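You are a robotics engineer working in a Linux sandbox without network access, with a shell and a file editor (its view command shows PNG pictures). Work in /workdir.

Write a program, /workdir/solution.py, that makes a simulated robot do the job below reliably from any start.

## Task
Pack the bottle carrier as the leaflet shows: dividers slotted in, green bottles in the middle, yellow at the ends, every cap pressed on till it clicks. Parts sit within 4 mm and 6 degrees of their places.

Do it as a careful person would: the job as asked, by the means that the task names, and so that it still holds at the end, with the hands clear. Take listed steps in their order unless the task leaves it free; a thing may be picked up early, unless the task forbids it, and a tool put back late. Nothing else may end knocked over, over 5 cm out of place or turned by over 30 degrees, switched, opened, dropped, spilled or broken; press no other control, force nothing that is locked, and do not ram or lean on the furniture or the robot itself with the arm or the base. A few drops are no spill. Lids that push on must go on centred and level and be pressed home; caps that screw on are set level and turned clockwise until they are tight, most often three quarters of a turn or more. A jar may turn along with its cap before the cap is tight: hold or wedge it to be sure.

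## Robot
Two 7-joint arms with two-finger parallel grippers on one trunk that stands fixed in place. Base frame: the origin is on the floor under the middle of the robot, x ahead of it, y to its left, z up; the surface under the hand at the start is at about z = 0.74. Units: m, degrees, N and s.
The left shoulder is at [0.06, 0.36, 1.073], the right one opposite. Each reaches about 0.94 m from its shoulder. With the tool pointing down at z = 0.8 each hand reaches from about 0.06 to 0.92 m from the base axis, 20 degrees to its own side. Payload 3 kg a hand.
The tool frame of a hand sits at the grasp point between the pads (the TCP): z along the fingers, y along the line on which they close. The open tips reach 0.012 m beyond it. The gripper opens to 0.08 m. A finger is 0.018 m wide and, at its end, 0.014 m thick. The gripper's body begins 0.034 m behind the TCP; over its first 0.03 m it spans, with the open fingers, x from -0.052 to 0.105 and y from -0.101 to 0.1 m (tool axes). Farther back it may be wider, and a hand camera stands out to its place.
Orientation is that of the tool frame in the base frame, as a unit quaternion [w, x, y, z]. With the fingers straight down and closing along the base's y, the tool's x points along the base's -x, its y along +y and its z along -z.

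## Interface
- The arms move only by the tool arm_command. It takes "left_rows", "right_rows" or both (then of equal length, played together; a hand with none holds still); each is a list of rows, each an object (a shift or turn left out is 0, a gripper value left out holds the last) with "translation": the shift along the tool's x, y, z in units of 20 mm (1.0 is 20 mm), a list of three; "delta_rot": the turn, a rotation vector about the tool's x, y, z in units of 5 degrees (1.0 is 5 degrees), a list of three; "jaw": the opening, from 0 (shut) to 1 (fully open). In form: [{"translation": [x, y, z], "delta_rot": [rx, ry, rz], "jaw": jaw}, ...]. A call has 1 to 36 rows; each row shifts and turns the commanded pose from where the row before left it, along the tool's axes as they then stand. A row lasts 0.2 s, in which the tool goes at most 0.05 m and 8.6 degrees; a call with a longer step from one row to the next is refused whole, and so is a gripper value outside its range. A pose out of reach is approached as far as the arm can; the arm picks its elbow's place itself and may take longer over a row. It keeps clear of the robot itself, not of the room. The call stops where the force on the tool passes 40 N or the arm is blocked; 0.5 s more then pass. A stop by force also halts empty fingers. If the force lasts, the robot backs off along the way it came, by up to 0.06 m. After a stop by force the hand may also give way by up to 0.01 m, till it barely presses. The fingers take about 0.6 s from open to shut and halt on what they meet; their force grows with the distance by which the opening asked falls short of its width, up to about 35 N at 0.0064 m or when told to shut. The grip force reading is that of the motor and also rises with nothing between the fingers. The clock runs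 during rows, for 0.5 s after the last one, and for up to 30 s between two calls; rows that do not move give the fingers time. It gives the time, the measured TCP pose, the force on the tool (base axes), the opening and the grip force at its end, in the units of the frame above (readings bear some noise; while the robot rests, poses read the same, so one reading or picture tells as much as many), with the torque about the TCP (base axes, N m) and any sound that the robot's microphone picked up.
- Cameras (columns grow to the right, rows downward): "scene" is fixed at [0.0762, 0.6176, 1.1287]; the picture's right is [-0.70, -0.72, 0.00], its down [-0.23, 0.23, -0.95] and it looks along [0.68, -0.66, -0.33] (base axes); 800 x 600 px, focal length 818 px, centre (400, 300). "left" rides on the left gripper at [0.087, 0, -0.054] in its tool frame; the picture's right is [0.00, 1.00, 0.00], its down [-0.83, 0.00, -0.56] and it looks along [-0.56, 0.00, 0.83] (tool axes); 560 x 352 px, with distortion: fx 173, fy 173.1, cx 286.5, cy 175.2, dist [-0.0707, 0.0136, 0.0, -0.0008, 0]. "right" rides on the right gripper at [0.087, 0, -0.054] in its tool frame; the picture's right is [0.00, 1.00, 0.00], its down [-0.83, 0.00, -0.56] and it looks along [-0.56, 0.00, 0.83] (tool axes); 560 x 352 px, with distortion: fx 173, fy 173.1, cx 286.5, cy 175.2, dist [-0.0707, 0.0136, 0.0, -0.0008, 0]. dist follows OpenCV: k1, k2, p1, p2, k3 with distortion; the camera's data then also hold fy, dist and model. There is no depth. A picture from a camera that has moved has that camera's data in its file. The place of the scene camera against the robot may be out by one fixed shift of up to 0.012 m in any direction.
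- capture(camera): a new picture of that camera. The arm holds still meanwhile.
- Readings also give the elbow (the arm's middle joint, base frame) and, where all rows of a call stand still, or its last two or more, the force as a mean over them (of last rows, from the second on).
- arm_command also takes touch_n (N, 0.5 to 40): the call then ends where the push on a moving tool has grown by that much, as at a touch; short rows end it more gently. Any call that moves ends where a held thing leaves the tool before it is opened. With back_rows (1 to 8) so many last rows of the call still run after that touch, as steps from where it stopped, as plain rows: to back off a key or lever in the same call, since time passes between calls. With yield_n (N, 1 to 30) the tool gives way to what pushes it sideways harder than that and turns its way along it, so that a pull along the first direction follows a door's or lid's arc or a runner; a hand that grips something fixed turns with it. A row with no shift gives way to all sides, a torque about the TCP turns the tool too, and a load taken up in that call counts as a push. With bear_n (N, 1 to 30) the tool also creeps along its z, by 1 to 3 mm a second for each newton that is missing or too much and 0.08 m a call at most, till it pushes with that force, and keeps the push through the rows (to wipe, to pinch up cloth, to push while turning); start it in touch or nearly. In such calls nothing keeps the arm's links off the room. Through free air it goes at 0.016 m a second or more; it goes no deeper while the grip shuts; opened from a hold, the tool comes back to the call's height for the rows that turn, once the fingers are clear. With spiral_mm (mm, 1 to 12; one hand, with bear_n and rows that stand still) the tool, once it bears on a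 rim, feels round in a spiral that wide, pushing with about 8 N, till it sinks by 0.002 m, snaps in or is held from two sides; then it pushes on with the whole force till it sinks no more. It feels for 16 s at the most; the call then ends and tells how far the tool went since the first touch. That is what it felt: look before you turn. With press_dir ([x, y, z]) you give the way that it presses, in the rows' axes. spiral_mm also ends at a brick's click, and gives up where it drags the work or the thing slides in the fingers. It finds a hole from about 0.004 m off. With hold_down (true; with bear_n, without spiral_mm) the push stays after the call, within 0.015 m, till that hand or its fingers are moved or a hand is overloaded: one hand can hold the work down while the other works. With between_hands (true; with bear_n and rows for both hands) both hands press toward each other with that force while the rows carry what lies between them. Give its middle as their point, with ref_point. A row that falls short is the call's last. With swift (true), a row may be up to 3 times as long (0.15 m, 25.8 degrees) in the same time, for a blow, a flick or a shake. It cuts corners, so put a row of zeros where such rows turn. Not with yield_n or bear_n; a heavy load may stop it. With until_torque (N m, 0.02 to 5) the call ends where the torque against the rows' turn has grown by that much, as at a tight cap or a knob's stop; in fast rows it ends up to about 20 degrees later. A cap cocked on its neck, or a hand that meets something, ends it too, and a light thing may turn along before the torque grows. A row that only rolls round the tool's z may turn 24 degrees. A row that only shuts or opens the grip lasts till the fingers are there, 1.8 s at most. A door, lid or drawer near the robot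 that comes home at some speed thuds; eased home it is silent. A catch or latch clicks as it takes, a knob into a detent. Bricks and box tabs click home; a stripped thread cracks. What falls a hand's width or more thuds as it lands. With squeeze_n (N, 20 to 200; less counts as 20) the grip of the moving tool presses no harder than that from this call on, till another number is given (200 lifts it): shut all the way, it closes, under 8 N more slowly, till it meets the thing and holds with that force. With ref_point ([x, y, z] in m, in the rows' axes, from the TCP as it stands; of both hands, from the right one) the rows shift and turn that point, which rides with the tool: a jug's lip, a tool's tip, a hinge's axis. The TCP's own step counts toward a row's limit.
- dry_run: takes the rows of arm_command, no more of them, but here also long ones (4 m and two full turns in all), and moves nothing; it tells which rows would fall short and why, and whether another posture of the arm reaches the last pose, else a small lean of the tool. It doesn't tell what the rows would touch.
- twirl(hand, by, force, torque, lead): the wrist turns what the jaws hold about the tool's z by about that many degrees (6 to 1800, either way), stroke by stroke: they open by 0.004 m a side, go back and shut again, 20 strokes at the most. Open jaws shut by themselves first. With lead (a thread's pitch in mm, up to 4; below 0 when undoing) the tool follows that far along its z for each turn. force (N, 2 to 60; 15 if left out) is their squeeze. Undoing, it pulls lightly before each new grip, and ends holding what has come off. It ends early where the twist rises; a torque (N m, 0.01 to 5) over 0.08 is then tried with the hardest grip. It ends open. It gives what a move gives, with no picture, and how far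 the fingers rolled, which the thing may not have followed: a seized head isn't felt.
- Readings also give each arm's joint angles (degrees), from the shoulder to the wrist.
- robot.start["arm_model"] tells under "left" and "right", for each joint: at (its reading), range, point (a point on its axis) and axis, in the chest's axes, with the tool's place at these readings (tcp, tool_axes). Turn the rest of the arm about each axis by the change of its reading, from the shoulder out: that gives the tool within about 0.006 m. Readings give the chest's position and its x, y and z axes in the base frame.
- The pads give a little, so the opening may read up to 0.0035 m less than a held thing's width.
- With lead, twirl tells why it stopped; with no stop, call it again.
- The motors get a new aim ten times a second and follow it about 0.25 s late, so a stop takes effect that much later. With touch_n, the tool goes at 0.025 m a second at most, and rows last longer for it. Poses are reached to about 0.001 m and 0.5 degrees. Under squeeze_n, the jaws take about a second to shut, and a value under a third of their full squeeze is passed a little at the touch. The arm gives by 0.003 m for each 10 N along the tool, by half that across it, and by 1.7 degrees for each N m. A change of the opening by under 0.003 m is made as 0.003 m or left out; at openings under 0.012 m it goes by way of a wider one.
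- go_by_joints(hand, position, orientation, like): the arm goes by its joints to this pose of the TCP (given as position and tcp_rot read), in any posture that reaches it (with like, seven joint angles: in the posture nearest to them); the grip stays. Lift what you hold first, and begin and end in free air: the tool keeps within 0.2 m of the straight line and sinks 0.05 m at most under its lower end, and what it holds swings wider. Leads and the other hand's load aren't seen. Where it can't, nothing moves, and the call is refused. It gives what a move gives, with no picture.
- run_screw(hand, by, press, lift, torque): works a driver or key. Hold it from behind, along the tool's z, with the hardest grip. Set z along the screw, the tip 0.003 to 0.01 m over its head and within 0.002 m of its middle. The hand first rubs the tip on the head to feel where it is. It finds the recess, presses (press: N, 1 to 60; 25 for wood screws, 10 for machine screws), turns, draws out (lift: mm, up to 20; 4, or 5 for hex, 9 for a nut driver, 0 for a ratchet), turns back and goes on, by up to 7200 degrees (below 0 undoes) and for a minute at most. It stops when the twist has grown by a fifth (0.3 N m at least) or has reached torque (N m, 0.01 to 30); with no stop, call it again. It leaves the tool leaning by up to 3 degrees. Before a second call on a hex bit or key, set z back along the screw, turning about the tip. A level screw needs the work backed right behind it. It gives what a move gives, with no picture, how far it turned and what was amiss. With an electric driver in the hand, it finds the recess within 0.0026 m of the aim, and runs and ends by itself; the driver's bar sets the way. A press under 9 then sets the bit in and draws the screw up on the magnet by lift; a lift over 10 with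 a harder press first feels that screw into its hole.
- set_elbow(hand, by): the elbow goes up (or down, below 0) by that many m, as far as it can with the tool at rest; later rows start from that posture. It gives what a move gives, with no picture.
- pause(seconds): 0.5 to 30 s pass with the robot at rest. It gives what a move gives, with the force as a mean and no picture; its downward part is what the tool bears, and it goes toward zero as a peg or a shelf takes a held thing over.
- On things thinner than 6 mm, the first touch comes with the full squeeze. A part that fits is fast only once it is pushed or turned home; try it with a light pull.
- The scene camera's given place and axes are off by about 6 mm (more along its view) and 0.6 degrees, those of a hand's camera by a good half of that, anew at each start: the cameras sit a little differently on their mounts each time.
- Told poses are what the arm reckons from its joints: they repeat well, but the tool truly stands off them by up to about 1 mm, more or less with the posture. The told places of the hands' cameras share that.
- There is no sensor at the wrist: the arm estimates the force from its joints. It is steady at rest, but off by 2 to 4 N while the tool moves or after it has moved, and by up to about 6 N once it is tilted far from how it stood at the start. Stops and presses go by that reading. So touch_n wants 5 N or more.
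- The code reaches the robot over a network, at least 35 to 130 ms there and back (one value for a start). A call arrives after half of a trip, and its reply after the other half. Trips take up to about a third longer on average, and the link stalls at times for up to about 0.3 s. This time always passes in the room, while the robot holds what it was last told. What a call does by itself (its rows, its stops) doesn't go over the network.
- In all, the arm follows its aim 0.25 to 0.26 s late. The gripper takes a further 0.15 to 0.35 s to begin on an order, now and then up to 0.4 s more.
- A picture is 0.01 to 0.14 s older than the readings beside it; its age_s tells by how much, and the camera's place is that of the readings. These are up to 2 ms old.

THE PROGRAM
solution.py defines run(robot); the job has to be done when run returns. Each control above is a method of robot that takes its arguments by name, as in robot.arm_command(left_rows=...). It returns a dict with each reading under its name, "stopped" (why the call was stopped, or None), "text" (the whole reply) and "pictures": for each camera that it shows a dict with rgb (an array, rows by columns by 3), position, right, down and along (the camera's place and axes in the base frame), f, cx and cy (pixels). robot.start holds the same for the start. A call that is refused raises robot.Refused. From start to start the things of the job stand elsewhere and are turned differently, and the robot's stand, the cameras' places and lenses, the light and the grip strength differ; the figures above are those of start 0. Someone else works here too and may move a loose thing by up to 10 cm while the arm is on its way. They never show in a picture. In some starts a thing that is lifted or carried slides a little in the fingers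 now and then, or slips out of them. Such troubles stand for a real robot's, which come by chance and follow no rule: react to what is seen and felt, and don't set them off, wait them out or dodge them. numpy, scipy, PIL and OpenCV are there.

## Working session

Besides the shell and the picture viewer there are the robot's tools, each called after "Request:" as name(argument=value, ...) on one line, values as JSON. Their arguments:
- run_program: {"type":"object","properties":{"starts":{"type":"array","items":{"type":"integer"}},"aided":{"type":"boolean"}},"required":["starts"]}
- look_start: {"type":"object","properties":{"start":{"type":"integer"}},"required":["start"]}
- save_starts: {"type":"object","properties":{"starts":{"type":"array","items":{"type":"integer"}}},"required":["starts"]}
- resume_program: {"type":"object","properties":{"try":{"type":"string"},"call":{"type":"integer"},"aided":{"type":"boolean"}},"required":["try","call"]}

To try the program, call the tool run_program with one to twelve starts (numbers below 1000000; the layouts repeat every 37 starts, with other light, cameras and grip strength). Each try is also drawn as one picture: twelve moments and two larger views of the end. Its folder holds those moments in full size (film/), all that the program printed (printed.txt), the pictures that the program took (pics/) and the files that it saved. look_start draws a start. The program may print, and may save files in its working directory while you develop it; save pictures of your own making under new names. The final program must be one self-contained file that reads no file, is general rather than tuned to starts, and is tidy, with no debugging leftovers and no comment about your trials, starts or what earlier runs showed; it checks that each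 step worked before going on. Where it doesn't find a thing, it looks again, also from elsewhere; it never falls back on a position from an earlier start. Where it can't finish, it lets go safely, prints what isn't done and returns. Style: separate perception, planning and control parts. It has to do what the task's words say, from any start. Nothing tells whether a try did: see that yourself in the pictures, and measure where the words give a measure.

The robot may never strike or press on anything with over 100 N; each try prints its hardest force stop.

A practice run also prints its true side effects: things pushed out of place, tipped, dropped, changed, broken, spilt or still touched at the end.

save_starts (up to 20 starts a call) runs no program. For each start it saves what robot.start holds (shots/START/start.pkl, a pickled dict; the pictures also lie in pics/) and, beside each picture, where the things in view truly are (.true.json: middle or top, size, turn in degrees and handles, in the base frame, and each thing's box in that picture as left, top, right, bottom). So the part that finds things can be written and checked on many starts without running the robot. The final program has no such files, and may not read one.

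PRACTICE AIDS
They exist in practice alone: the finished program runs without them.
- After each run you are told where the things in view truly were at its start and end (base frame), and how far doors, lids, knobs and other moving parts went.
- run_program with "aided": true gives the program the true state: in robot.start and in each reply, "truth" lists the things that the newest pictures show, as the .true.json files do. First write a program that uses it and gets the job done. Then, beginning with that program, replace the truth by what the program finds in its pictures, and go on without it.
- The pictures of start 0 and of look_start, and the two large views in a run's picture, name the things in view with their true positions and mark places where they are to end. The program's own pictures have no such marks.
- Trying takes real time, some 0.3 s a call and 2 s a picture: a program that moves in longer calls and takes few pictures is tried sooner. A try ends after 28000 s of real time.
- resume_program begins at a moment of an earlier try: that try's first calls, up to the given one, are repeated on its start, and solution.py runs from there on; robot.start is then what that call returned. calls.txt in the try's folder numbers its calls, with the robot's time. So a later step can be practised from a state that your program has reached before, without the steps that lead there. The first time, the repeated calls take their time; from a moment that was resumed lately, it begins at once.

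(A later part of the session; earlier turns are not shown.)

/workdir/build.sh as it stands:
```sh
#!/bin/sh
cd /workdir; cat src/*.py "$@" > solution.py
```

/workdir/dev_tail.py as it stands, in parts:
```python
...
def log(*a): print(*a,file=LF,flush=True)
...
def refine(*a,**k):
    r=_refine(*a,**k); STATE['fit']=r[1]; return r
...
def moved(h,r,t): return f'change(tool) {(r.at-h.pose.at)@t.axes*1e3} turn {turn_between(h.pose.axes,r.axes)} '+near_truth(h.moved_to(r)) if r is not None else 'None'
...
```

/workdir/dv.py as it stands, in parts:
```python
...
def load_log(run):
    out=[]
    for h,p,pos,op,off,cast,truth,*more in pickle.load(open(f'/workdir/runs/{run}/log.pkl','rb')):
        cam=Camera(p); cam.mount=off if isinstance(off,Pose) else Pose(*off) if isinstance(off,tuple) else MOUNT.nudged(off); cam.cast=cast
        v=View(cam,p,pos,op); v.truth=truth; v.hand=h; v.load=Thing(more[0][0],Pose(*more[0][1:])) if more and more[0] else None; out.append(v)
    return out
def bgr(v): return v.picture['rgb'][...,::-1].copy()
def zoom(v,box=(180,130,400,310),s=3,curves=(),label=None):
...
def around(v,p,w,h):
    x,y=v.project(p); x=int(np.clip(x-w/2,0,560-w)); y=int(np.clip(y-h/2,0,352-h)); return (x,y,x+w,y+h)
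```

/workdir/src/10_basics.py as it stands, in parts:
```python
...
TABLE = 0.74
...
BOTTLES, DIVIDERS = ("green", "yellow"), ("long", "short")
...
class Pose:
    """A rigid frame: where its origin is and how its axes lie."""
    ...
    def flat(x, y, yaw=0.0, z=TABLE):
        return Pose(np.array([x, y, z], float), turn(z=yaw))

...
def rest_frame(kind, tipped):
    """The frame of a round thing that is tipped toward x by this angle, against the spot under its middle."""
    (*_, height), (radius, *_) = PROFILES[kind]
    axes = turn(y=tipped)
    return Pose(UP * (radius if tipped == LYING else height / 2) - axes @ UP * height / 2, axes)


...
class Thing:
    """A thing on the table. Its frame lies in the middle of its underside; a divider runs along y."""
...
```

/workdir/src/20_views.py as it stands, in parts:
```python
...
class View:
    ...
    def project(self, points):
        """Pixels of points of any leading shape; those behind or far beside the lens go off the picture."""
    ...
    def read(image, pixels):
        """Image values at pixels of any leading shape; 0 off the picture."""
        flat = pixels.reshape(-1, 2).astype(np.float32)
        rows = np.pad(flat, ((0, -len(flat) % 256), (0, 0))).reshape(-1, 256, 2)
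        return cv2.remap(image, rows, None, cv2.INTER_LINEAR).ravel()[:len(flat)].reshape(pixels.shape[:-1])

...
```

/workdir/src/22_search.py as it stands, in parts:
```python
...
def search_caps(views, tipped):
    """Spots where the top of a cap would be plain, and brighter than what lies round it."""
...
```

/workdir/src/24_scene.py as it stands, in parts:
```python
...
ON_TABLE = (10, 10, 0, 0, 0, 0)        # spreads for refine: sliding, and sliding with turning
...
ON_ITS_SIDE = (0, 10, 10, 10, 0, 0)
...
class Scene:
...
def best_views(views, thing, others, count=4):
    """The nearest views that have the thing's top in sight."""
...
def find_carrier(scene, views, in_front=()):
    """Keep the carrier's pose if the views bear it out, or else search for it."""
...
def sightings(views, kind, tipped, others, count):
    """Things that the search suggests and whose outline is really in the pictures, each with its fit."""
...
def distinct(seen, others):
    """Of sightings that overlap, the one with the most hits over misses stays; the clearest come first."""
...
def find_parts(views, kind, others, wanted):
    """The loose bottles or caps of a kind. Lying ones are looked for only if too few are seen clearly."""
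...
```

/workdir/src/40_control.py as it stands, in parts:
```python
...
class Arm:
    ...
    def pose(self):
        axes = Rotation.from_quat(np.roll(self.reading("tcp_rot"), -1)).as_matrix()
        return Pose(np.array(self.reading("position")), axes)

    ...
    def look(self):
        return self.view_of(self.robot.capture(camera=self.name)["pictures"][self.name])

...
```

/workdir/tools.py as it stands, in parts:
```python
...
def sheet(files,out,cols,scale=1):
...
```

```bash
cd /workdir && ./build.sh dev_tail.py e9.py
```

```text
(no output)
```

Request:
run_program(starts=[18,1,12], aided=true)

```text
start 18: the program ran to its end; ended at 641 s after 286 calls; force stops 0; side effects: none; picture: runs/032_start18/film.png
truly, at the start (base frame, m): long divider middle [0.896, 0.055, 0.773], turned -97.0 degrees; short divider middle [0.795, 0.067, 0.773], turned -97.0 degrees; short divider middle [0.828, 0.063, 0.773], turned -97.0 degrees; short divider middle [0.862, 0.059, 0.773], turned -97.0 degrees; refill bottle middle [0.69, 0.21, 0.809], turned -85.0 degrees; refill bottle middle [0.762, 0.204, 0.809], turned -62.0 degrees; refill bottle middle [0.844, 0.206, 0.809], turned -6.0 degrees; refill bottle middle [0.808, 0.284, 0.809], turned 46.0 degrees; refill bottle middle [0.651, -0.121, 0.809], turned 130.0 degrees; refill bottle middle [0.813, -0.155, 0.809], turned 128.0 degrees; refill bottle middle [0.727, -0.207, 0.809], turned -164.0 degrees; refill bottle middle [0.841, -0.256, 0.809], turned -96.0 degrees; bottle cap middle [0.588, 0.143, 0.751], turned -170.0 degrees; bottle cap middle [0.715, 0.325, 0.751], turned 54.0 degrees; bottle cap middle [0.498, 0.312, 0.751], turned -19.0 degrees; bottle cap middle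 [0.569, 0.378, 0.751], turned 91.0 degrees
truly, at the end (base frame, m): 
truth [('tle', array([658., 251.]), 90), ('cap', array([493., 314.]), 180), ('cap', array([510., 338.]), 180)] seen ['green[655.5 250.2]<90 yaw -143>', 'cap[491.4 313.3]<180 yaw -0>'] 16
!! call 141 look 42 in stand_up: the left arm was stopped: stopped in row 4 (left hand): the force on the tool changed by as much as was asked; the commanded pose now lies on the row's line, as far along as the tool got
truth [('tle', array([334., 230.]), 90), ('cap', array([493., 314.]), 180), ('cap', array([511., 339.]), 180)] seen ['green[330.5 230.7]<90 yaw 165>', 'cap[509.5 338.4]<180 yaw -0>', 'cap[491.7 313.3]<180 yaw -0>'] 16
!! call 162 look 50 in stand_up: the right arm was stopped: out of reach
truth [('tle', array([334., 230.]), 90), ('cap', array([493., 314.]), 180), ('cap', array([511., 339.]), 180)] seen ['green[330.4 229.6]<90 yaw 165>', 'cap[509.8 338.1]<180 yaw -0>', 'cap[491.9 312.9]<180 yaw -0>'] 16
!! call 183 look 58 in stand_up: the right arm was stopped: out of reach
truth [('tle', array([334., 230.]), 90), ('cap', array([493., 314.]), 180), ('cap', array([511., 339.]), 180)] seen ['green[330.7 230.4]<90 yaw 165>', 'cap[492.2 313.3]<180 yaw -0>'] 16
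!! call 219 look 70 in stand_up: the left arm was stopped: stopped in row 4 (left hand): the force on the tool changed by as much as was asked; the commanded pose now lies on the row's line, as far along as the tool got
truth [('tle', array([333.,  92.]), 90), ('cap', array([493., 314.]), 180), ('cap', array([511., 339.]), 180)] seen ['green[329.3  91.3]<90 yaw -165>', 'cap[492.1 313.6]<180 yaw -0>'] 16
truth [('tle', array([333.,  92.]), 90), ('cap', array([493., 314.]), 180), ('cap', array([511., 339.]), 180)] seen [] 15
calls 283 looks 96

start 1: the program ran to its end; ended at 821 s after 368 calls; force stops 0; side effects: none; picture: runs/032_start1/film.png
truly, at the start (base frame, m): long divider middle [0.846, -0.032, 0.773], turned -91.0 degrees; short divider middle [0.744, -0.029, 0.773], turned -91.0 degrees; short divider middle [0.778, -0.03, 0.773], turned -91.0 degrees; short divider middle [0.812, -0.031, 0.773], turned -91.0 degrees; refill bottle middle [0.68, 0.212, 0.809], turned 120.0 degrees; refill bottle middle [0.753, 0.11, 0.809], turned -54.0 degrees; refill bottle middle [0.679, 0.328, 0.809], turned 11.0 degrees; refill bottle middle [0.781, 0.319, 0.809], turned 74.0 degrees; refill bottle middle [0.651, -0.185, 0.809], turned 105.0 degrees; refill bottle middle [0.731, -0.179, 0.809], turned 149.0 degrees; refill bottle middle [0.67, -0.324, 0.809], turned -171.0 degrees; refill bottle middle [0.837, -0.188, 0.809], turned -104.0 degrees; bottle cap middle [0.418, 0.046, 0.751], turned -67.0 degrees; bottle cap middle [0.527, 0.166, 0.751], turned -153.0 degrees; bottle cap middle [0.541, 0.26, 0.751], turned 128.0 degrees; bottle cap middle [0.416, 0.316, 0.751], turned 46.0 degrees
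truly, at the end (base frame, m): long divider middle [0.846, -0.032, 0.773], turned -91.0 degrees; short divider middle [0.744, -0.029, 0.773], turned -91.0 degrees; short divider middle [0.778, -0.03, 0.773], turned -91.0 degrees; short divider middle [0.812, -0.031, 0.773], turned -91.0 degrees; refill bottle middle [0.68, 0.212, 0.809], turned 120.0 degrees; refill bottle middle [0.753, 0.11, 0.809], turned -54.0 degrees; refill bottle middle [0.679, 0.328, 0.809], turned 11.0 degrees; refill bottle middle [0.781, 0.319, 0.809], turned 74.0 degrees; refill bottle middle [0.396, -0.104, 0.809], turned 123.0 degrees; refill bottle middle [0.525, -0.28, 0.809], turned 149.0 degrees; refill bottle middle [0.67, -0.324, 0.809], turned -171.0 degrees; refill bottle middle [0.837, -0.188, 0.809], turned -104.0 degrees; bottle cap middle [0.418, 0.046, 0.751], turned -67.0 degrees; bottle cap middle [0.544, 0.422, 0.751], turned 152.0 degrees; bottle cap middle [0.541, 0.26, 0.751], turned 128.0 degrees; bottle cap middle [0.456, 0.185, 0.751], turned -12.0 degrees
truth [('tle', array([ 635., -193.]), 90), ('cap', array([561., 237.]), 180), ('cap', array([405., 239.]), 90)] seen ['yellow[ 632.1 -192.5]<90 yaw 159>', 'cap[560.7 236.6]<180 yaw -0>', 'cap[404.5 238.7]<90 yaw 45>'] 16
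!! call 143 look 43 in stand_up: the cap is not where it was
truth [('tle', array([ 385., -204.]), 90), ('cap', array([561., 237.]), 180), ('cap', array([405., 239.]), 90)] seen ['yellow[ 382.5 -204.5]<90 yaw -148>', 'cap[544.  360.2]<180 yaw -0>', 'cap[353.9 256. ]<90 yaw -4>'] 16
!! call 165 look 51 in stand_up: the left arm was stopped: out of reach
truth [('tle', array([ 385., -204.]), 90), ('cap', array([561., 237.]), 180), ('cap', array([405., 239.]), 90)] seen ['yellow[ 382.5 -204.5]<90 yaw -148>', 'cap[543.9 360. ]<180 yaw -0>', 'cap[354.1 256.5]<90 yaw -3>'] 16
!! call 186 look 59 in stand_up: the left arm was stopped: out of reach
truth [('tle', array([ 385., -204.]), 90), ('cap', array([561., 237.]), 180), ('cap', array([405., 239.]), 90)] seen ['yellow[ 382.3 -204.2]<90 yaw -148>', 'cap[543.9 360.4]<180 yaw -0>', 'cap[354.  255.8]<90 yaw -3>'] 16
truth [('tle', array([333., -42.]), 90), ('cap', array([548., 394.]), 88), ('cap', array([355., 256.]), 90)] seen ['yellow[329.9 -39.6]<90 yaw 135>', 'cap[547.7 394.4]<90 yaw -91>', 'cap[354.  256.7]<90 yaw -4>'] 16
truth [('cap', array([548., 394.]), 88), ('cap', array([355., 256.]), 90)] seen ['cap[547.6 394.5]<90 yaw -88>', 'cap[354.4 256.9]<90 yaw -4>'] 16
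truth [('cap', array([355., 256.]), 90)] seen ['cap[354.4 256.3]<90 yaw 1>'] 16
!! call 304 look 100 in take: the cap is not where it was
truth [('cap', array([355., 256.]), 90)] seen ['cap[354.3 256.1]<90 yaw 1>'] 16
truth [('cap', array([456., 185.]), 180)] seen [] 16
calls 364 looks 122

start 12: the program ran to its end; ended at 648 s after 301 calls; force stops 0; side effects: none; picture: runs/032_start12/film.png
truly, at the start (base frame, m): long divider middle [0.844, 0.029, 0.773], turned -92.0 degrees; short divider middle [0.742, 0.032, 0.773], turned -92.0 degrees; short divider middle [0.776, 0.031, 0.773], turned -92.0 degrees; short divider middle [0.81, 0.03, 0.773], turned -92.0 degrees; refill bottle middle [0.675, 0.173, 0.809], turned -116.0 degrees; refill bottle middle [0.777, 0.152, 0.809], turned -52.0 degrees; refill bottle middle [0.682, 0.316, 0.809], turned 0.0 degrees; refill bottle middle [0.821, 0.239, 0.809], turned 56.0 degrees; refill bottle middle [0.766, -0.104, 0.809], turned 95.0 degrees; refill bottle middle [0.831, -0.186, 0.809], turned 175.0 degrees; refill bottle middle [0.683, -0.258, 0.809], turned 171.0 degrees; refill bottle middle [0.784, -0.272, 0.809], turned -112.0 degrees; bottle cap middle [0.563, 0.177, 0.751], turned 62.0 degrees; bottle cap middle [0.435, 0.212, 0.751], turned -140.0 degrees; bottle cap middle [0.611, 0.264, 0.751], turned 58.0 degrees; bottle cap middle [0.528, 0.295, 0.751], turned -17.0 degrees
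truly, at the end (base frame, m): long divider middle [0.844, 0.029, 0.773], turned -92.0 degrees; short divider middle [0.742, 0.032, 0.773], turned -92.0 degrees; short divider middle [0.776, 0.031, 0.773], turned -92.0 degrees; short divider middle [0.81, 0.03, 0.773], turned -92.0 degrees; refill bottle middle [0.675, 0.173, 0.809], turned -116.0 degrees; refill bottle middle [0.777, 0.152, 0.809], turned -52.0 degrees; refill bottle middle [0.42, -0.085, 0.809], turned -118.0 degrees; refill bottle middle [0.821, 0.239, 0.809], turned 56.0 degrees; refill bottle middle [0.766, -0.104, 0.809], turned 95.0 degrees; refill bottle middle [0.831, -0.186, 0.809], turned 175.0 degrees; refill bottle middle [0.683, -0.258, 0.809], turned 171.0 degrees; refill bottle middle [0.784, -0.272, 0.809], turned -112.0 degrees; bottle cap middle [0.466, 0.059, 0.751], turned 17.0 degrees; bottle cap middle [0.456, 0.243, 0.751], turned 36.0 degrees; bottle cap middle [0.611, 0.264, 0.751], turned 58.0 degrees; bottle cap middle [0.37, 0.36, 0.751], turned -37.0 degrees
truth [('tle', array([702., 269.]), 90), ('cap', array([374., 206.]), 88)] seen ['yellow[698.4 269.9]<90 yaw 159>', 'cap[373.3 205.2]<90 yaw 36>'] 16
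!! call 139 look 42 in stand_up: the cap is not where it was
truth [('tle', array([334., -61.]), 90), ('cap', array([437., 186.]), 88)] seen ['yellow[330.4 -60.7]<90 yaw 165>', 'cap[435.6 185.5]<90 yaw 177>'] 16
truth [('cap', array([437., 186.]), 88)] seen ['cap[435.8 186. ]<90 yaw 175>'] 16
truth [('cap', array([437., 186.]), 88)] seen ['cap[458.4 183. ]<180 yaw -0>'] 16
truth [('cap', array([456., 216.]), 88)] seen ['cap[455.  216.6]<90 yaw -92>'] 16
truth [] seen [] 16
calls 297 looks 96
```

```bash
cd /workdir; sed -n '/^stand_up/,$p' runs/032_start18/log.txt | grep -v -e '  look .* yaw -\?0 j' -e '^truth' -e carrier_in -e '^survey' -e 'push 7' | sed 's/missing \(.*\) carrier.*rack/missing \1 /' | cut -c1-330 | head -70
```

```text
stand_up [call 99] green[655.5 250.2]<90 yaw -143>
clear_away [call 99] ['green[655.5 250.2]<90 yaw -143>']
take [call 99] opt(0.0,1,yaw -60,lean 0) yellow[761.9 203.8]
  look 35 call 102 left [761.9 205.5 925.1] yaw -60 j 145
    locate yellow True sup 0.91 n 32 weak 1.00 v [0.9 0.1] true-est [-0.8  0.1 -0.5] dyaw 28.0
    grip yellow w 0.0207 at [762.3 204.7 877.6] F 32.7
put_down [call 106] left ['green[655.5 250.2]<90 yaw -143>', 'yellow[762.8 203.9]']
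    plan_parking opt(0.0,1,yaw -45,lean 0)
    call 109 t=224.2 left {'touch_n': 7.0} at [620.3 391.2 877.2] F [0.6 0.8 0.4] w 0.0207 ["stopped in row 8 (left hand): touch 
  look 36 call 112 left [620.3 391.2 925.1] yaw -45 j 103
      moved [5] refill bottle [762. 204. 809.]->[621. 391. 809.] tilt 0 yaw -47.0
    locate yellow True sup 0.89 n 31 weak 0.88 v [-0.7 -0.4] true-est [ 0.6  0.2 -0.5] dyaw 88.0
stand_up [call 112] green[655.5 250.2]<90 yaw -143>
clear_away [call 112] ['green[655.5 250.2]<90 yaw -143>']
take [call 112] opt(0.4,1,yaw 37,lean 0) green[655.5 250.2]<90 yaw -143>
  look 37 call 114 left [688.4 274.6 925.2] yaw 38 j 126
    locate green True sup 0.95 n 38 weak 1.00 v [ 1.2 -0.1  0.4] true-est [2.1 1.3 1. ] dyaw 0.3
    grip green w 0.0433 at [688.9 273.2 762.5] F 31.3
put_down [call 118] left ['green[655.9 249.7]<90 yaw -143>', 'green[655.9 249.7]<90 yaw -143>']
    plan_parking opt(0.0,1,yaw 45,lean 0)
    call 121 t=254.5 left {'touch_n': 7.0} at [494.6 219.4 762.3] F [0.5 0.9 0. ] w 0.0433 ["stopped in row 8 (left hand): touch 
  look 38 call 124 left [494.4 219.2 925.4] yaw 45 j 108
      moved [4] refill bottle [658. 251. 763.]->[467. 193. 763.] tilt 90 yaw 134.0
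    locate green True sup 0.88 n 35 weak 1.00 v [0.1 0.6 0.7] true-est [2.1 2.2 1. ] dyaw -0.3
stand_up [call 124] cap[491.4 313.3]<180 yaw -0>
clear_away [call 124] ['green[464.9 190.8]<90 yaw -136>'] ['cap[491.4 313.3]<180 yaw -0>', 'cap[366. 363.]']
take [call 124] opt(0.0,1,yaw -136,lean 0) green[464.9 190.8]<90 yaw -136>
  look 39 call 126 left [464.9 190.8 925.5] yaw -136 j 111
    locate green True sup 0.88 n 35 weak 0.80 v [-0.3  0.8 -0.2] true-est [2.6 2.7 1. ] dyaw -0.5
    grip green w 0.0433 at [464.1 189.3 762.5] F 31.2
put_down [call 130] left ['cap[491.4 313.3]<180 yaw -0>', 'cap[366. 363.]', 'green[464.4 190.3]<90 yaw -136>', 'green[464.4 190.3]<90 yaw -136>']
    plan_parking opt(0.2,1,yaw 165,lean 0)
    call 133 t=290.7 left {'touch_n': 7.0} at [329.4 231.1 762.2] F [-0.4  0.4 -2.1] w 0.0433 ["stopped in row 8 (left hand): touch 
  look 40 call 136 left [330.3 231.4 925.4] yaw 165 j 2
      moved [4] refill bottle [467. 193. 763.]->[334. 230. 763.] tilt 90 yaw 75.0
    locate green True sup 0.90 n 36 weak 1.00 v [-0.7 -0.9 -0.3] true-est [ 3.1 -0.7  1. ] dyaw -0.3
stand_up [call 136] cap[491.4 313.3]<180 yaw -0>
  look 41 call 138 left [491.4 314.2 926.3] yaw -60 j -25
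    locate cap True sup 1.00 n 36 weak 1.00 v [-1.6  1.2] true-est [ 0.1 -0.5  0. ] dyaw 29.0
  look 42 call 140 left [493.1 314.7 803.9] yaw -60 j -29
    locate cap True sup 1.00 n 36 weak 1.00 v [ 0.2 -0.1] true-est [ 0.3 -0.4  0. ] dyaw 29.0
    call 141 t=308.1 left {'touch_n': 8.0} at [492.7 314.1 776.3] F [-0.6  0.4  3.4] w 0.0474 ["stopped in row 4 (left hand): touch 
!! call 141 look 42 in stand_up: the left arm was stopped: stopped in row 4 (left hand): the force on the tool changed by as much as was asked; the commanded pose now lies on the row's line, as far along as the tool got
    read_scene missing []  [845.6  61. ] -6.6 green[ 726.3 -206.8] green[ 812.5 -154.4] green[806.6 284.5] green[330.5 230.7]<90 yaw 165> yellow[ 650.8 -121. ] yellow[843.2 205.7] yellow[ 840.3 -255.8] yellow[620.7 391.3] cap[ 632.4 -323.9] cap[ 642.1 -272.5] cap[713.8 324.8] cap[587.9 143.2] cap[530.2 -86.8] cap[465.4 -60.9] ca
stand_up [call 159] green[330.5 230.7]<90 yaw 165>
    call 160 t=346.1 right {} at [291.8 145.8 950.6] F [-1.7  0.1  0.2] w 0.0385 ['right hand out of reach, approached as far as the arm can: row 23 (row 23: the arm would meet the other arm; short by 0.017 m and 5.0 degrees)'] 
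    call 162 t=356.6 right {} at [289.7 143.7 962.1] F [-1.7 -0.3  1.3] w 0.0385 ['right hand out of reach, approached as far as the arm can: row 10 (row 10: the arm would meet the other arm; short by 0.007 m and 2.0 degrees)'] 
!! call 162 look 50 in stand_up: the right arm was stopped: out of reach
    read_scene missing []  [845.6  61.4] -6.9 green[ 726.3 -206.8] green[ 812.4 -154.6] green[806.8 284.3] green[330.4 229.6]<90 yaw 165> yellow[843.  205.5] yellow[ 650.8 -120.5] yellow[ 840.5 -255.8] yellow[620.7 391. ] cap[713.7 324.5] cap[ 632.5 -323.7] cap[ 642.3 -272.3] cap[587.8 142.9] cap[530.3 -86.5] cap[465.4 -61.4] ca
stand_up [call 180] green[330.4 229.6]<90 yaw 165>
    call 181 t=396.4 right {} at [293.3 140.4 950.4] F [ 0.2 -1.7  1.4] w 0.0385 ['right hand out of reach, approached as far as the arm can: row 23 (row 23: the arm would meet the other arm; short by 0.023 m and 6.0 degrees)'] 
    call 183 t=407.7 right {} at [290.7 139.  962.1] F [-1.1 -1.1  1.1] w 0.0385 ['right hand out of reach, approached as far as the arm can: row 10 (row 10: the arm would meet the other arm; short by 0.01 m and 2.0 degrees)'] 
!! call 183 look 58 in stand_up: the right arm was stopped: out of reach
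    read_scene missing []  [845.5  61. ] -6.9 green[ 726.4 -207. ] green[806.7 284.4] green[ 812.5 -154.8] green[330.7 230.4]<90 yaw 165> yellow[843.3 205.5] yellow[ 650.8 -120.9] yellow[ 840.4 -255.9] yellow[620.5 391.1] cap[713.7 324.3] cap[ 632.3 -324. ] cap[ 642.1 -272.6] cap[587.8 142.9] cap[530.2 -86.8] cap[465.3 -61. ] ca
stand_up [call 201] green[330.7 230.4]<90 yaw 165>
clear_away [call 201] ['green[330.7 230.4]<90 yaw 165>']
take [call 201] opt(0.0,1,yaw -15,lean 0) green[330.7 230.4]<90 yaw 165>
  look 67 call 204 left [330.5 231.4 925.2] yaw -15 j -21
    locate green True sup 0.90 n 36 weak 1.00 v [-0.6 -0.9 -0.1] true-est [ 2.3 -0.7  1. ] dyaw 0.3
    grip green w 0.0437 at [332.  230.4 761.9] F 31.5
put_down [call 208] left ['green[331.7 230.7]<90 yaw 165>', 'green[331.7 230.7]<90 yaw 165>']
    plan_parking opt(0.0,1,yaw 15,lean 0)
    call 211 t=479.8 left {'touch_n': 7.0} at [331.2  91.6 761.8] F [ 0.7  0.6 -2.7] w 0.0437 ["stopped in row 8 (left hand): touch 
  look 68 call 214 left [331.2  90.9 924.8] yaw 15 j -26
      moved [4] refill bottle [334. 230. 763.]->[333.  92. 763.] tilt 90 yaw 105.0
    locate green True sup 0.93 n 37 weak 1.00 v [ 0.2 -0.7  0.1] true-est [2.3 1.2 1. ] dyaw 0.1
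stand_up [call 214] cap[492.2 313.3]<180 yaw -0>
  look 69 call 216 left [492.7 313.5 927.8] yaw -60 j -96
    locate cap True sup 1.00 n 36 weak 1.00 v [-1.2  0.7] true-est [-0.3 -0.   0. ] dyaw 29.0
  look 70 call 218 left [493.4 314.3 804.1] yaw -60 j -108
```

```bash
cd /workdir && sed -n '/look 70 /,$p' runs/032_start18/log.txt | cut -c1-150,330-600 | head -48; echo ----; grep -B1 -A0 -e 'out of reach' -e 'False' runs/032_start1/log.txt | cut -c1-260
```

```text
  look 70 call 218 left [493.4 314.3 804.1] yaw -60 j -108
    locate cap True sup 1.00 n 36 weak 1.00 v [-0.3 -0.3] true-est [-0.6  0.3  0. ] dyaw 29.0
    call 219 t=496.3 left {'touch_n': 8.0} at [493.9 313.7 777.4] F [1.3 0.2 4.6] w 0.0466 ["stopped in row 4 (left hand): touch 
!! call 219 look 70 in stand_up: the left arm was stopped: stopped in row 4 (left hand): the force on the tool changed by as much as was asked; the co
survey [call 219]
  look 71 call 222 left [ 681.2   30.8 1019.7] yaw 0 j -110
  look 72 call 224 left [ 741.   200.8 1029.2] yaw -0 j -124
  look 73 call 226 left [ 700.5  400.1 1030.4] yaw 0 j -128
  look 74 call 228 left [ 420.4  329.9 1049. ] yaw 0 j -53
  look 75 call 231 right [ 681.5  -30.4 1019.3] yaw -0 j -114
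  look 76 call 233 right [ 740.8 -201.2 1030. ] yaw -0 j -128
  look 77 call 235 right [ 700.6 -400.6 1030.3] yaw -0 j -133
  look 78 call 237 right [ 420.  -330.2 1049.9] yaw -0 j -46
    carrier_in sup 0.98 n 238 weak 0.71 v [ 0.6 -0.1 -0. ] [692.   49.6] 0.2
    read_scene missing [] carrier [692.   49.6] rack [845.9  61.2] -6.7 green[ 726.6 -207.1] green[807.6 284.7] green[ 813.  -154.7] green[329.3  91.36 -86.6] cap[465.5 -60.8] cap[492.1 313.6]<180 yaw -0> cap[947.   49.3]
truth [('tle', array([333.,  92.]), 90), ('cap', array([493., 314.]), 180), ('cap', array([511., 339.]), 180)] seen ['green[329.3  91.3]<90 yaw -165>'
stand_up [call 237] green[329.3  91.3]<90 yaw -165>
  look 79 call 240 left [263.7  74.  928.1] yaw -165 j 4
    locate green True sup 0.88 n 35 weak 1.00 v [ 0.7 -0.8 -0. ] true-est [2.7 1.2 1. ] dyaw 0.0
    grip green w 0.0204 at [264.4  73.1 762.4] F 32.9
    call 246 t=568.4 left {'touch_n': 7.0} at [418.7 114.2 879.9] F [0.9 2.5 1.8] w 0.02 ["stopped in row 2 (left hand): touch 
    push 7.0 left 1.4 side [ 0.  -0.2]
survey [call 248]
  look 80 call 250 left [ 679.8   30.7 1019.8] yaw 0 j 9
  look 81 call 252 left [ 739.7  201.2 1029.5] yaw 0 j -5
  look 82 call 254 left [ 699.7  400.5 1029.3] yaw 0 j -20
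  look 83 call 256 left [ 420.5  330.1 1049.1] yaw -0 j -16
  look 84 call 259 right [ 680.5  -30.6 1019.6] yaw -0 j -111
  look 85 call 261 right [ 740.4 -200.6 1029.9] yaw -0 j -124
  look 86 call 263 right [ 699.9 -400.3 1030.3] yaw -0 j -129
  look 87 call 265 right [ 420.2 -330.5 1050.2] yaw -0 j -51
    carrier_in sup 1.00 n 253 weak 0.86 v [-0.3  0.  -0. ] [691.7  49.6] 0.2
    read_scene missing ['cap', 'cap'] carrier [691.7  49.6] rack [845.9  61. ] -6.9 green[ 726.4 -207.2] green[806.7 284.5] green[ 812.7 -155. ] green86.5] cap[465.5 -60.7]
  look 88 call 268 left [519.3 100.9 999.3] yaw -0 j -12
  look 89 call 270 left [719.8 140.5 979.7] yaw -90 j -14
  look 90 call 272 left [759.2 320.3 979.6] yaw -70 j -26
  look 91 call 274 left [560.1 358.5 979.9] yaw 40 j -27
  look 92 call 277 right [519.8 -99.9 999.5] yaw -0 j -67
  look 93 call 279 right [ 719.4 -139.7  978.7] yaw 90 j -121
  look 94 call 281 right [ 759.6 -320.5  979.6] yaw 70 j -135
  look 95 call 283 right [ 560.  -359.   979.7] yaw -40 j -92
    carrier_in sup 0.99 n 251 weak 0.79 v [-0.   0.2  0. ] [691.6  49.8] 0.2
    read_scene missing ['cap'] carrier [691.6  49.8] rack [846.1  61. ] -6.9 green[ 726.5 -207.2] green[ 812.8 -155.1] green[418.2 114.5] green[806.6  cap[530.1 -86.6] cap[943.   52.3]
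truth [('tle', array([333.,  92.]), 90), ('cap', array([493., 314.]), 180), ('cap', array([511., 339.]), 180)] seen [] 15
calls 283 looks 96
----
  look 43 call 143 left [409.  242.6 804.2] yaw -134 j 2
    locate cap False sup 0.00 n 0 weak 0.00 v [0. 0. 0.] true-est [-0.4  0.1 -0.5] dyaw -0.0
--
stand_up [call 161] yellow[ 382.5 -204.5]<90 yaw -148>
    call 163 t=346.2 left {} at [ 335.2 -172.3  950.1] F [-0.8  2.7 -0.5] w 0.0381 ['left hand out of reach, approached as far as the arm can: row 23 (row 23: the arm would meet the other arm; short by 0.015 m and 3.0 degrees)'] 
    call 165 t=356.5 left {} at [ 335.6 -173.   950. ] F [-1.4  2.8  0.3] w 0.0381 ['left hand out of reach, approached as far as the arm can: row 10 (row 10: the arm would meet the other arm; short by 0.015 m and 3.0 degrees)'] 
!! call 165 look 51 in stand_up: the left arm was stopped: out of reach
--
stand_up [call 182] yellow[ 382.5 -204.5]<90 yaw -148>
    call 184 t=402.2 left {} at [ 334.3 -170.6  951. ] F [-1.   2.4 -0.2] w 0.0381 ['left hand out of reach, approached as far as the arm can: row 23 (row 23: the arm would meet the other arm; short by 0.018 m and 4.0 degrees)'] 
    call 186 t=412.6 left {} at [ 334.9 -171.5  951.1] F [-0.1  2.  -1.9] w 0.0381 ['left hand out of reach, approached as far as the arm can: row 10 (row 10: the arm would meet the other arm; short by 0.016 m and 4.0 degrees)'] 
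!! call 186 look 59 in stand_up: the left arm was stopped: out of reach
--
  look 100 call 304 left [354.6 256.2 803.9] yaw -5 j -92
    locate cap False sup 0.47 n 19 weak 0.00 v [ 0.  -0.6  1.9] true-est [ 0.8 -0.6 -0.5] dyaw 0.9
```

View /workdir/runs/032_start18/film.png

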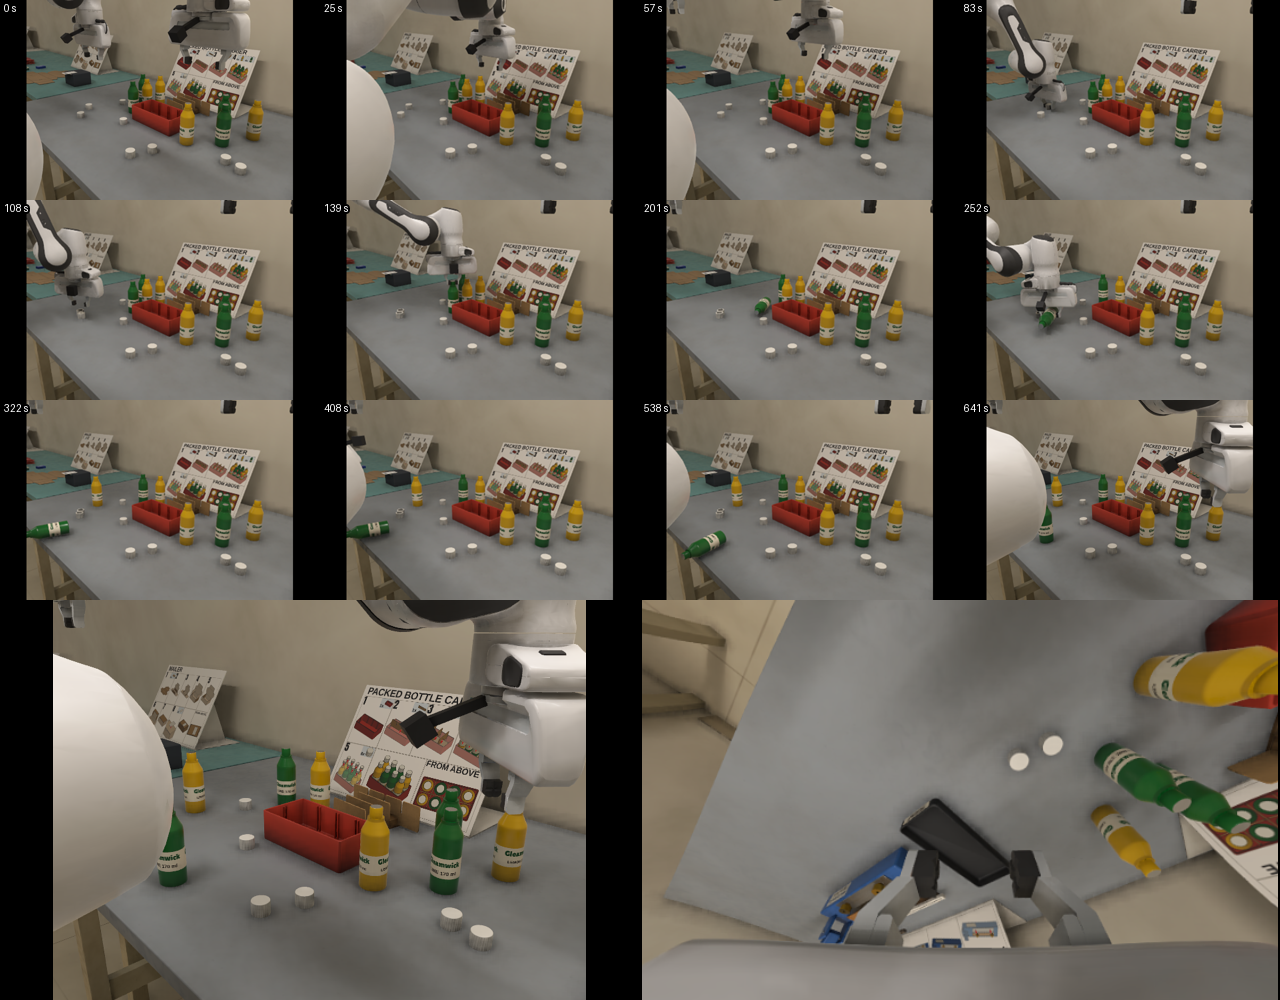

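```bash
cd /workdir && cat > t38.py <<'E'
from dv import *
ims=[]
for run,sl,pts in (('032_start18',slice(80,88),[(.493,.314),(.511,.339)]),('032_start1',slice(-8,None),[(.456,.185)]),('032_start1',slice(92,100),[(.355,.256)])):
    views=load_log(run)[sl]
    for p in pts:
        print(run,p)
        for tipped in (0,180,90):
            P=list(search_caps(views,tipped)); near=[(i,round(s,2),(q.xy-p)*1e3) for i,(q,s) in enumerate(P) if np.linalg.norm(q.xy-p)<0.015]
            R=[]
            for yaw in range(0,360,30 if tipped==90 else 360):
                th=Thing('cap',Pose.flat(*p,yaw)*rest_frame('cap',tipped))
                th.pose,fit=refine([th],best_views(views,th,[]),ON_ITS_SIDE if tipped==90 else ON_TABLE,(10,6,4,3)); R.append((round(fit.count*(2-1/max(fit.support,.01))),round(fit.support,2),fit.count,round(th.pose.yaw)))
            print('  ',tipped,len(P),near,[tuple(map(float,r)) for r in sorted(R)[::-1][:5]])
    for v in best_views(views,th,[])[:3]: ims.append(zoom(v,around(v,th.middle,70,60),4))
sheet(ims,'v1.png',3)
E
python t38.py
```

```text
032_start18 (0.493, 0.314)
   0 95 [] [(16.0, 0.94, 17.0, 0.0)]
   180 82 [(18, 0.42, array([-1., -3.]))] [(34.0, 0.97, 35.0, 0.0)]
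   90 102 [(52, 0.24, array([ 5., 12.]))] [(10.0, 0.73, 16.0, 170.0), (10.0, 0.73, 16.0, -10.0), (10.0, 0.73, 16.0, -84.0), (8.0, 0.68, 15.0, 96.0), (6.0, 0.64, 14.0, 157.0)]
032_start18 (0.511, 0.339)
   0 95 [] [(20.0, 1.0, 20.0, 0.0)]
   180 82 [(20, 0.42, array([-1., -1.]))] [(36.0, 0.97, 37.0, 0.0)]
   90 102 [] [(10.0, 0.73, 16.0, -175.0), (8.0, 0.65, 17.0, 52.0), (8.0, 0.65, 17.0, -144.0), (8.0, 0.6, 24.0, -2.0), (6.0, 0.62, 16.0, 35.0)]
032_start1 (0.456, 0.185)
   0 84 [] [(28.0, 0.89, 32.0, 0.0)]
   180 62 [(18, 0.3, array([0., 0.]))] [(72.0, 1.0, 72.0, 0.0)]
   90 100 [] [(8.0, 0.59, 26.0, 163.0), (6.0, 0.57, 25.0, -18.0), (4.0, 0.55, 24.0, -6.0), (2.0, 0.52, 23.0, 174.0), (0.0, 0.5, 22.0, -149.0)]
032_start1 (0.355, 0.256)
   0 89 [(6, 0.8, array([-4., -2.]))] [(10.0, 0.64, 23.0, 0.0)]
   180 65 [(6, 0.8, array([-1.,  1.]))] [(-20.0, 0.36, 26.0, 0.0)]
   90 100 [(6, 0.8, array([-7., -2.]))] [(42.0, 0.98, 43.0, 177.0), (42.0, 0.98, 43.0, 176.0), (42.0, 0.98, 43.0, 175.0), (42.0, 0.98, 43.0, -3.0), (42.0, 0.98, 43.0, -5.0)]
```

View /workdir/v1.png

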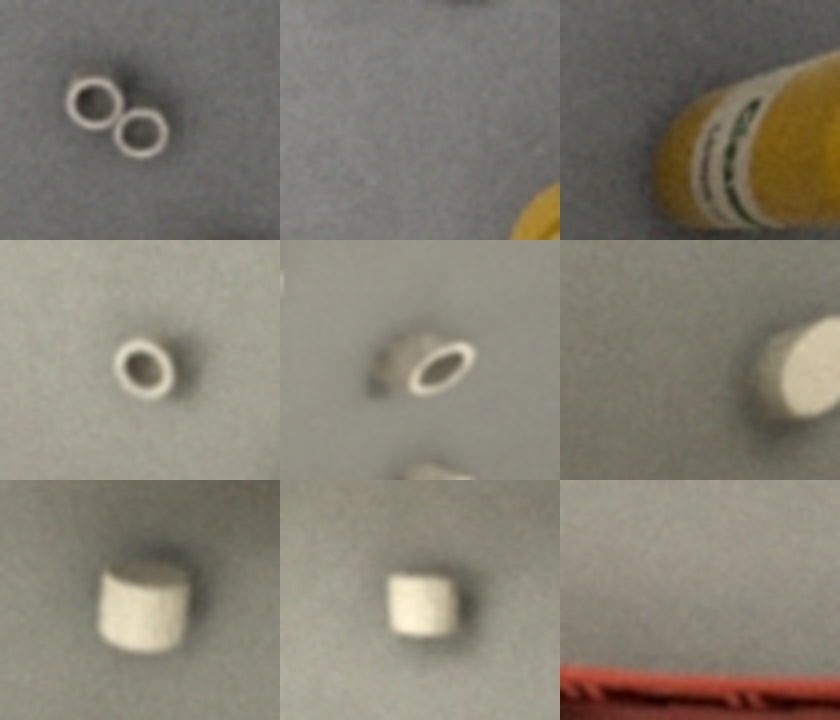

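```bash
cd /workdir && cat > t39.py <<'E'
from dv import *
import re,os
for run in sorted(glob.glob('runs/02[4-7]_start*'))+['runs/030_start4','runs/031_start7','runs/031_start1']:
    if not os.path.exists(run+'/log.pkl'): continue
    txt=open(run+'/log.txt').read(); m=re.search(r'survey \[call \d+\]\n((?:  look.*\n(?:      moved.*\n)*){8})',txt)
    if not m or 'calibrate' not in txt: continue
    idx=[int(i) for i in re.findall(r'look (\d+) call',m.group(1))]
    V=load_log(run[5:]); views=[V[i] for i in idx]
    S=Scene(); find_carrier(S,views); others=[S.carrier]
    for k in BOTTLES: others+=find_parts(views,k,others,4)
    t=time.time()
    seen=distinct([p for tp in (0,180) for p in sightings(views,'cap',tp,others,30)],others); t1=time.time()-t
    sure=[th for th,f in seen if f.support>=0.93]
    t=time.time(); ly=distinct(list(sightings(views,'cap',90,others+sure,12)),others)
    print(run[5:],f'{t1:.1f}s {time.time()-t:.1f}s',' '.join(f'{f.support:.2f}/{f.count}'+('U' if th.tipped else '')+(f'@{th.pose.at[0]:.2f}' if i>7 else '') for i,(th,f) in enumerate(seen)),'| L',' '.join(f'{f.support:.2f}/{f.count}@{th.pose.at[0]:.2f}' for th,f in ly),flush=True)
E
timeout 570 python t39.py
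```

```text
027_start12 3.7s 18.1s 1.00/72 1.00/72 1.00/72 1.00/72 0.99/71 0.97/70 1.00/57 1.00/36 0.58/42@0.95 0.52/34@0.89 0.50/36@0.89 | L 
027_start17 3.7s 17.9s 1.00/72 0.99/71 1.00/68 1.00/50 1.00/36 1.00/36 1.00/27 0.65/47 1.00/18@0.48 0.56/40@0.90 0.53/38@0.90 0.52/33@0.90 0.46/30@0.91 | L 
027_start18 3.6s 16.8s 1.00/72 1.00/72 1.00/65 1.00/63 1.00/62 1.00/58 1.00/36 1.00/25 0.54/32@0.94 0.53/38@0.95 0.53/38@0.95 0.47/28@0.95 | L 
027_start19 3.2s 15.6s 1.00/72 1.00/72 1.00/72 1.00/66 1.00/62 1.00/60 1.00/36 1.00/36 0.56/40@0.89 0.53/38@0.89 0.50/35@0.94 0.46/31@0.88 | L 
027_start38 3.1s 16.1s 1.00/72 1.00/67 0.97/63 1.00/60 1.00/36 1.00/36 1.00/18 1.00/18 0.53/38@0.89 0.46/25@0.91 | L 
027_start46 3.3s 15.9s 1.00/72 1.00/67 1.00/62 1.00/55 1.00/38 1.00/36 1.00/36 1.00/36 0.51/37@0.89 0.46/33@0.89 | L 
030_start4 3.2s 15.7s 1.00/67 1.00/66 0.98/52 1.00/36 1.00/36 1.00/36 1.00/36 1.00/36 0.58/42@0.91 0.58/36@0.90 0.56/35@0.91 0.53/38@0.90 | L 
031_start7 3.2s 16.0s 1.00/72 1.00/54 1.00/51 1.00/44 1.00/36 1.00/36 1.00/31 1.00/18 0.59/41@0.90 0.53/38@0.90 0.51/37@0.91 | L 
031_start1 3.3s 16.4s 1.00/72 1.00/68 1.00/65 1.00/63 1.00/36 1.00/36 1.00/18 1.00/18 0.54/39@0.89 0.49/35@0.95 | L 
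```

```bash
cd /workdir && cat > t40.py <<'E'
from dv import *
ims=[]
for run in ['032_start18','032_start1','032_start12','030_start4','031_start7','027_start17','027_start19','027_start46']:
    V=load_log(run); views=[v for v in V if abs(v.tool.at[0]-0.42)<0.01 and abs(abs(v.tool.at[1])-0.33)<0.01][:2]
    xs,ys=np.meshgrid(np.arange(0.10,0.5,0.002),np.arange(0.7,-0.7,-0.002),indexing='ij')
    G=np.stack([xs,ys,0*xs+TABLE],-1)
    a,b=[cv2.remap(bgr(v),v.project(G).astype(np.float32),None,cv2.INTER_LINEAR) for v in views]
    im=np.where((ys>0)[...,None],a,b).copy()
    for x in (0.2,0.25,0.3): cv2.line(im,(0,int((x-0.1)/0.002)),(60,int((x-0.1)/0.002)),(0,0,255),1); cv2.line(im,(320,int((x-0.1)/0.002)),(380,int((x-0.1)/0.002)),(0,0,255),1)
    ims.append(im)
sheet(ims,'v1.png',2)
E
python t40.py
```

```text
(no output)
```

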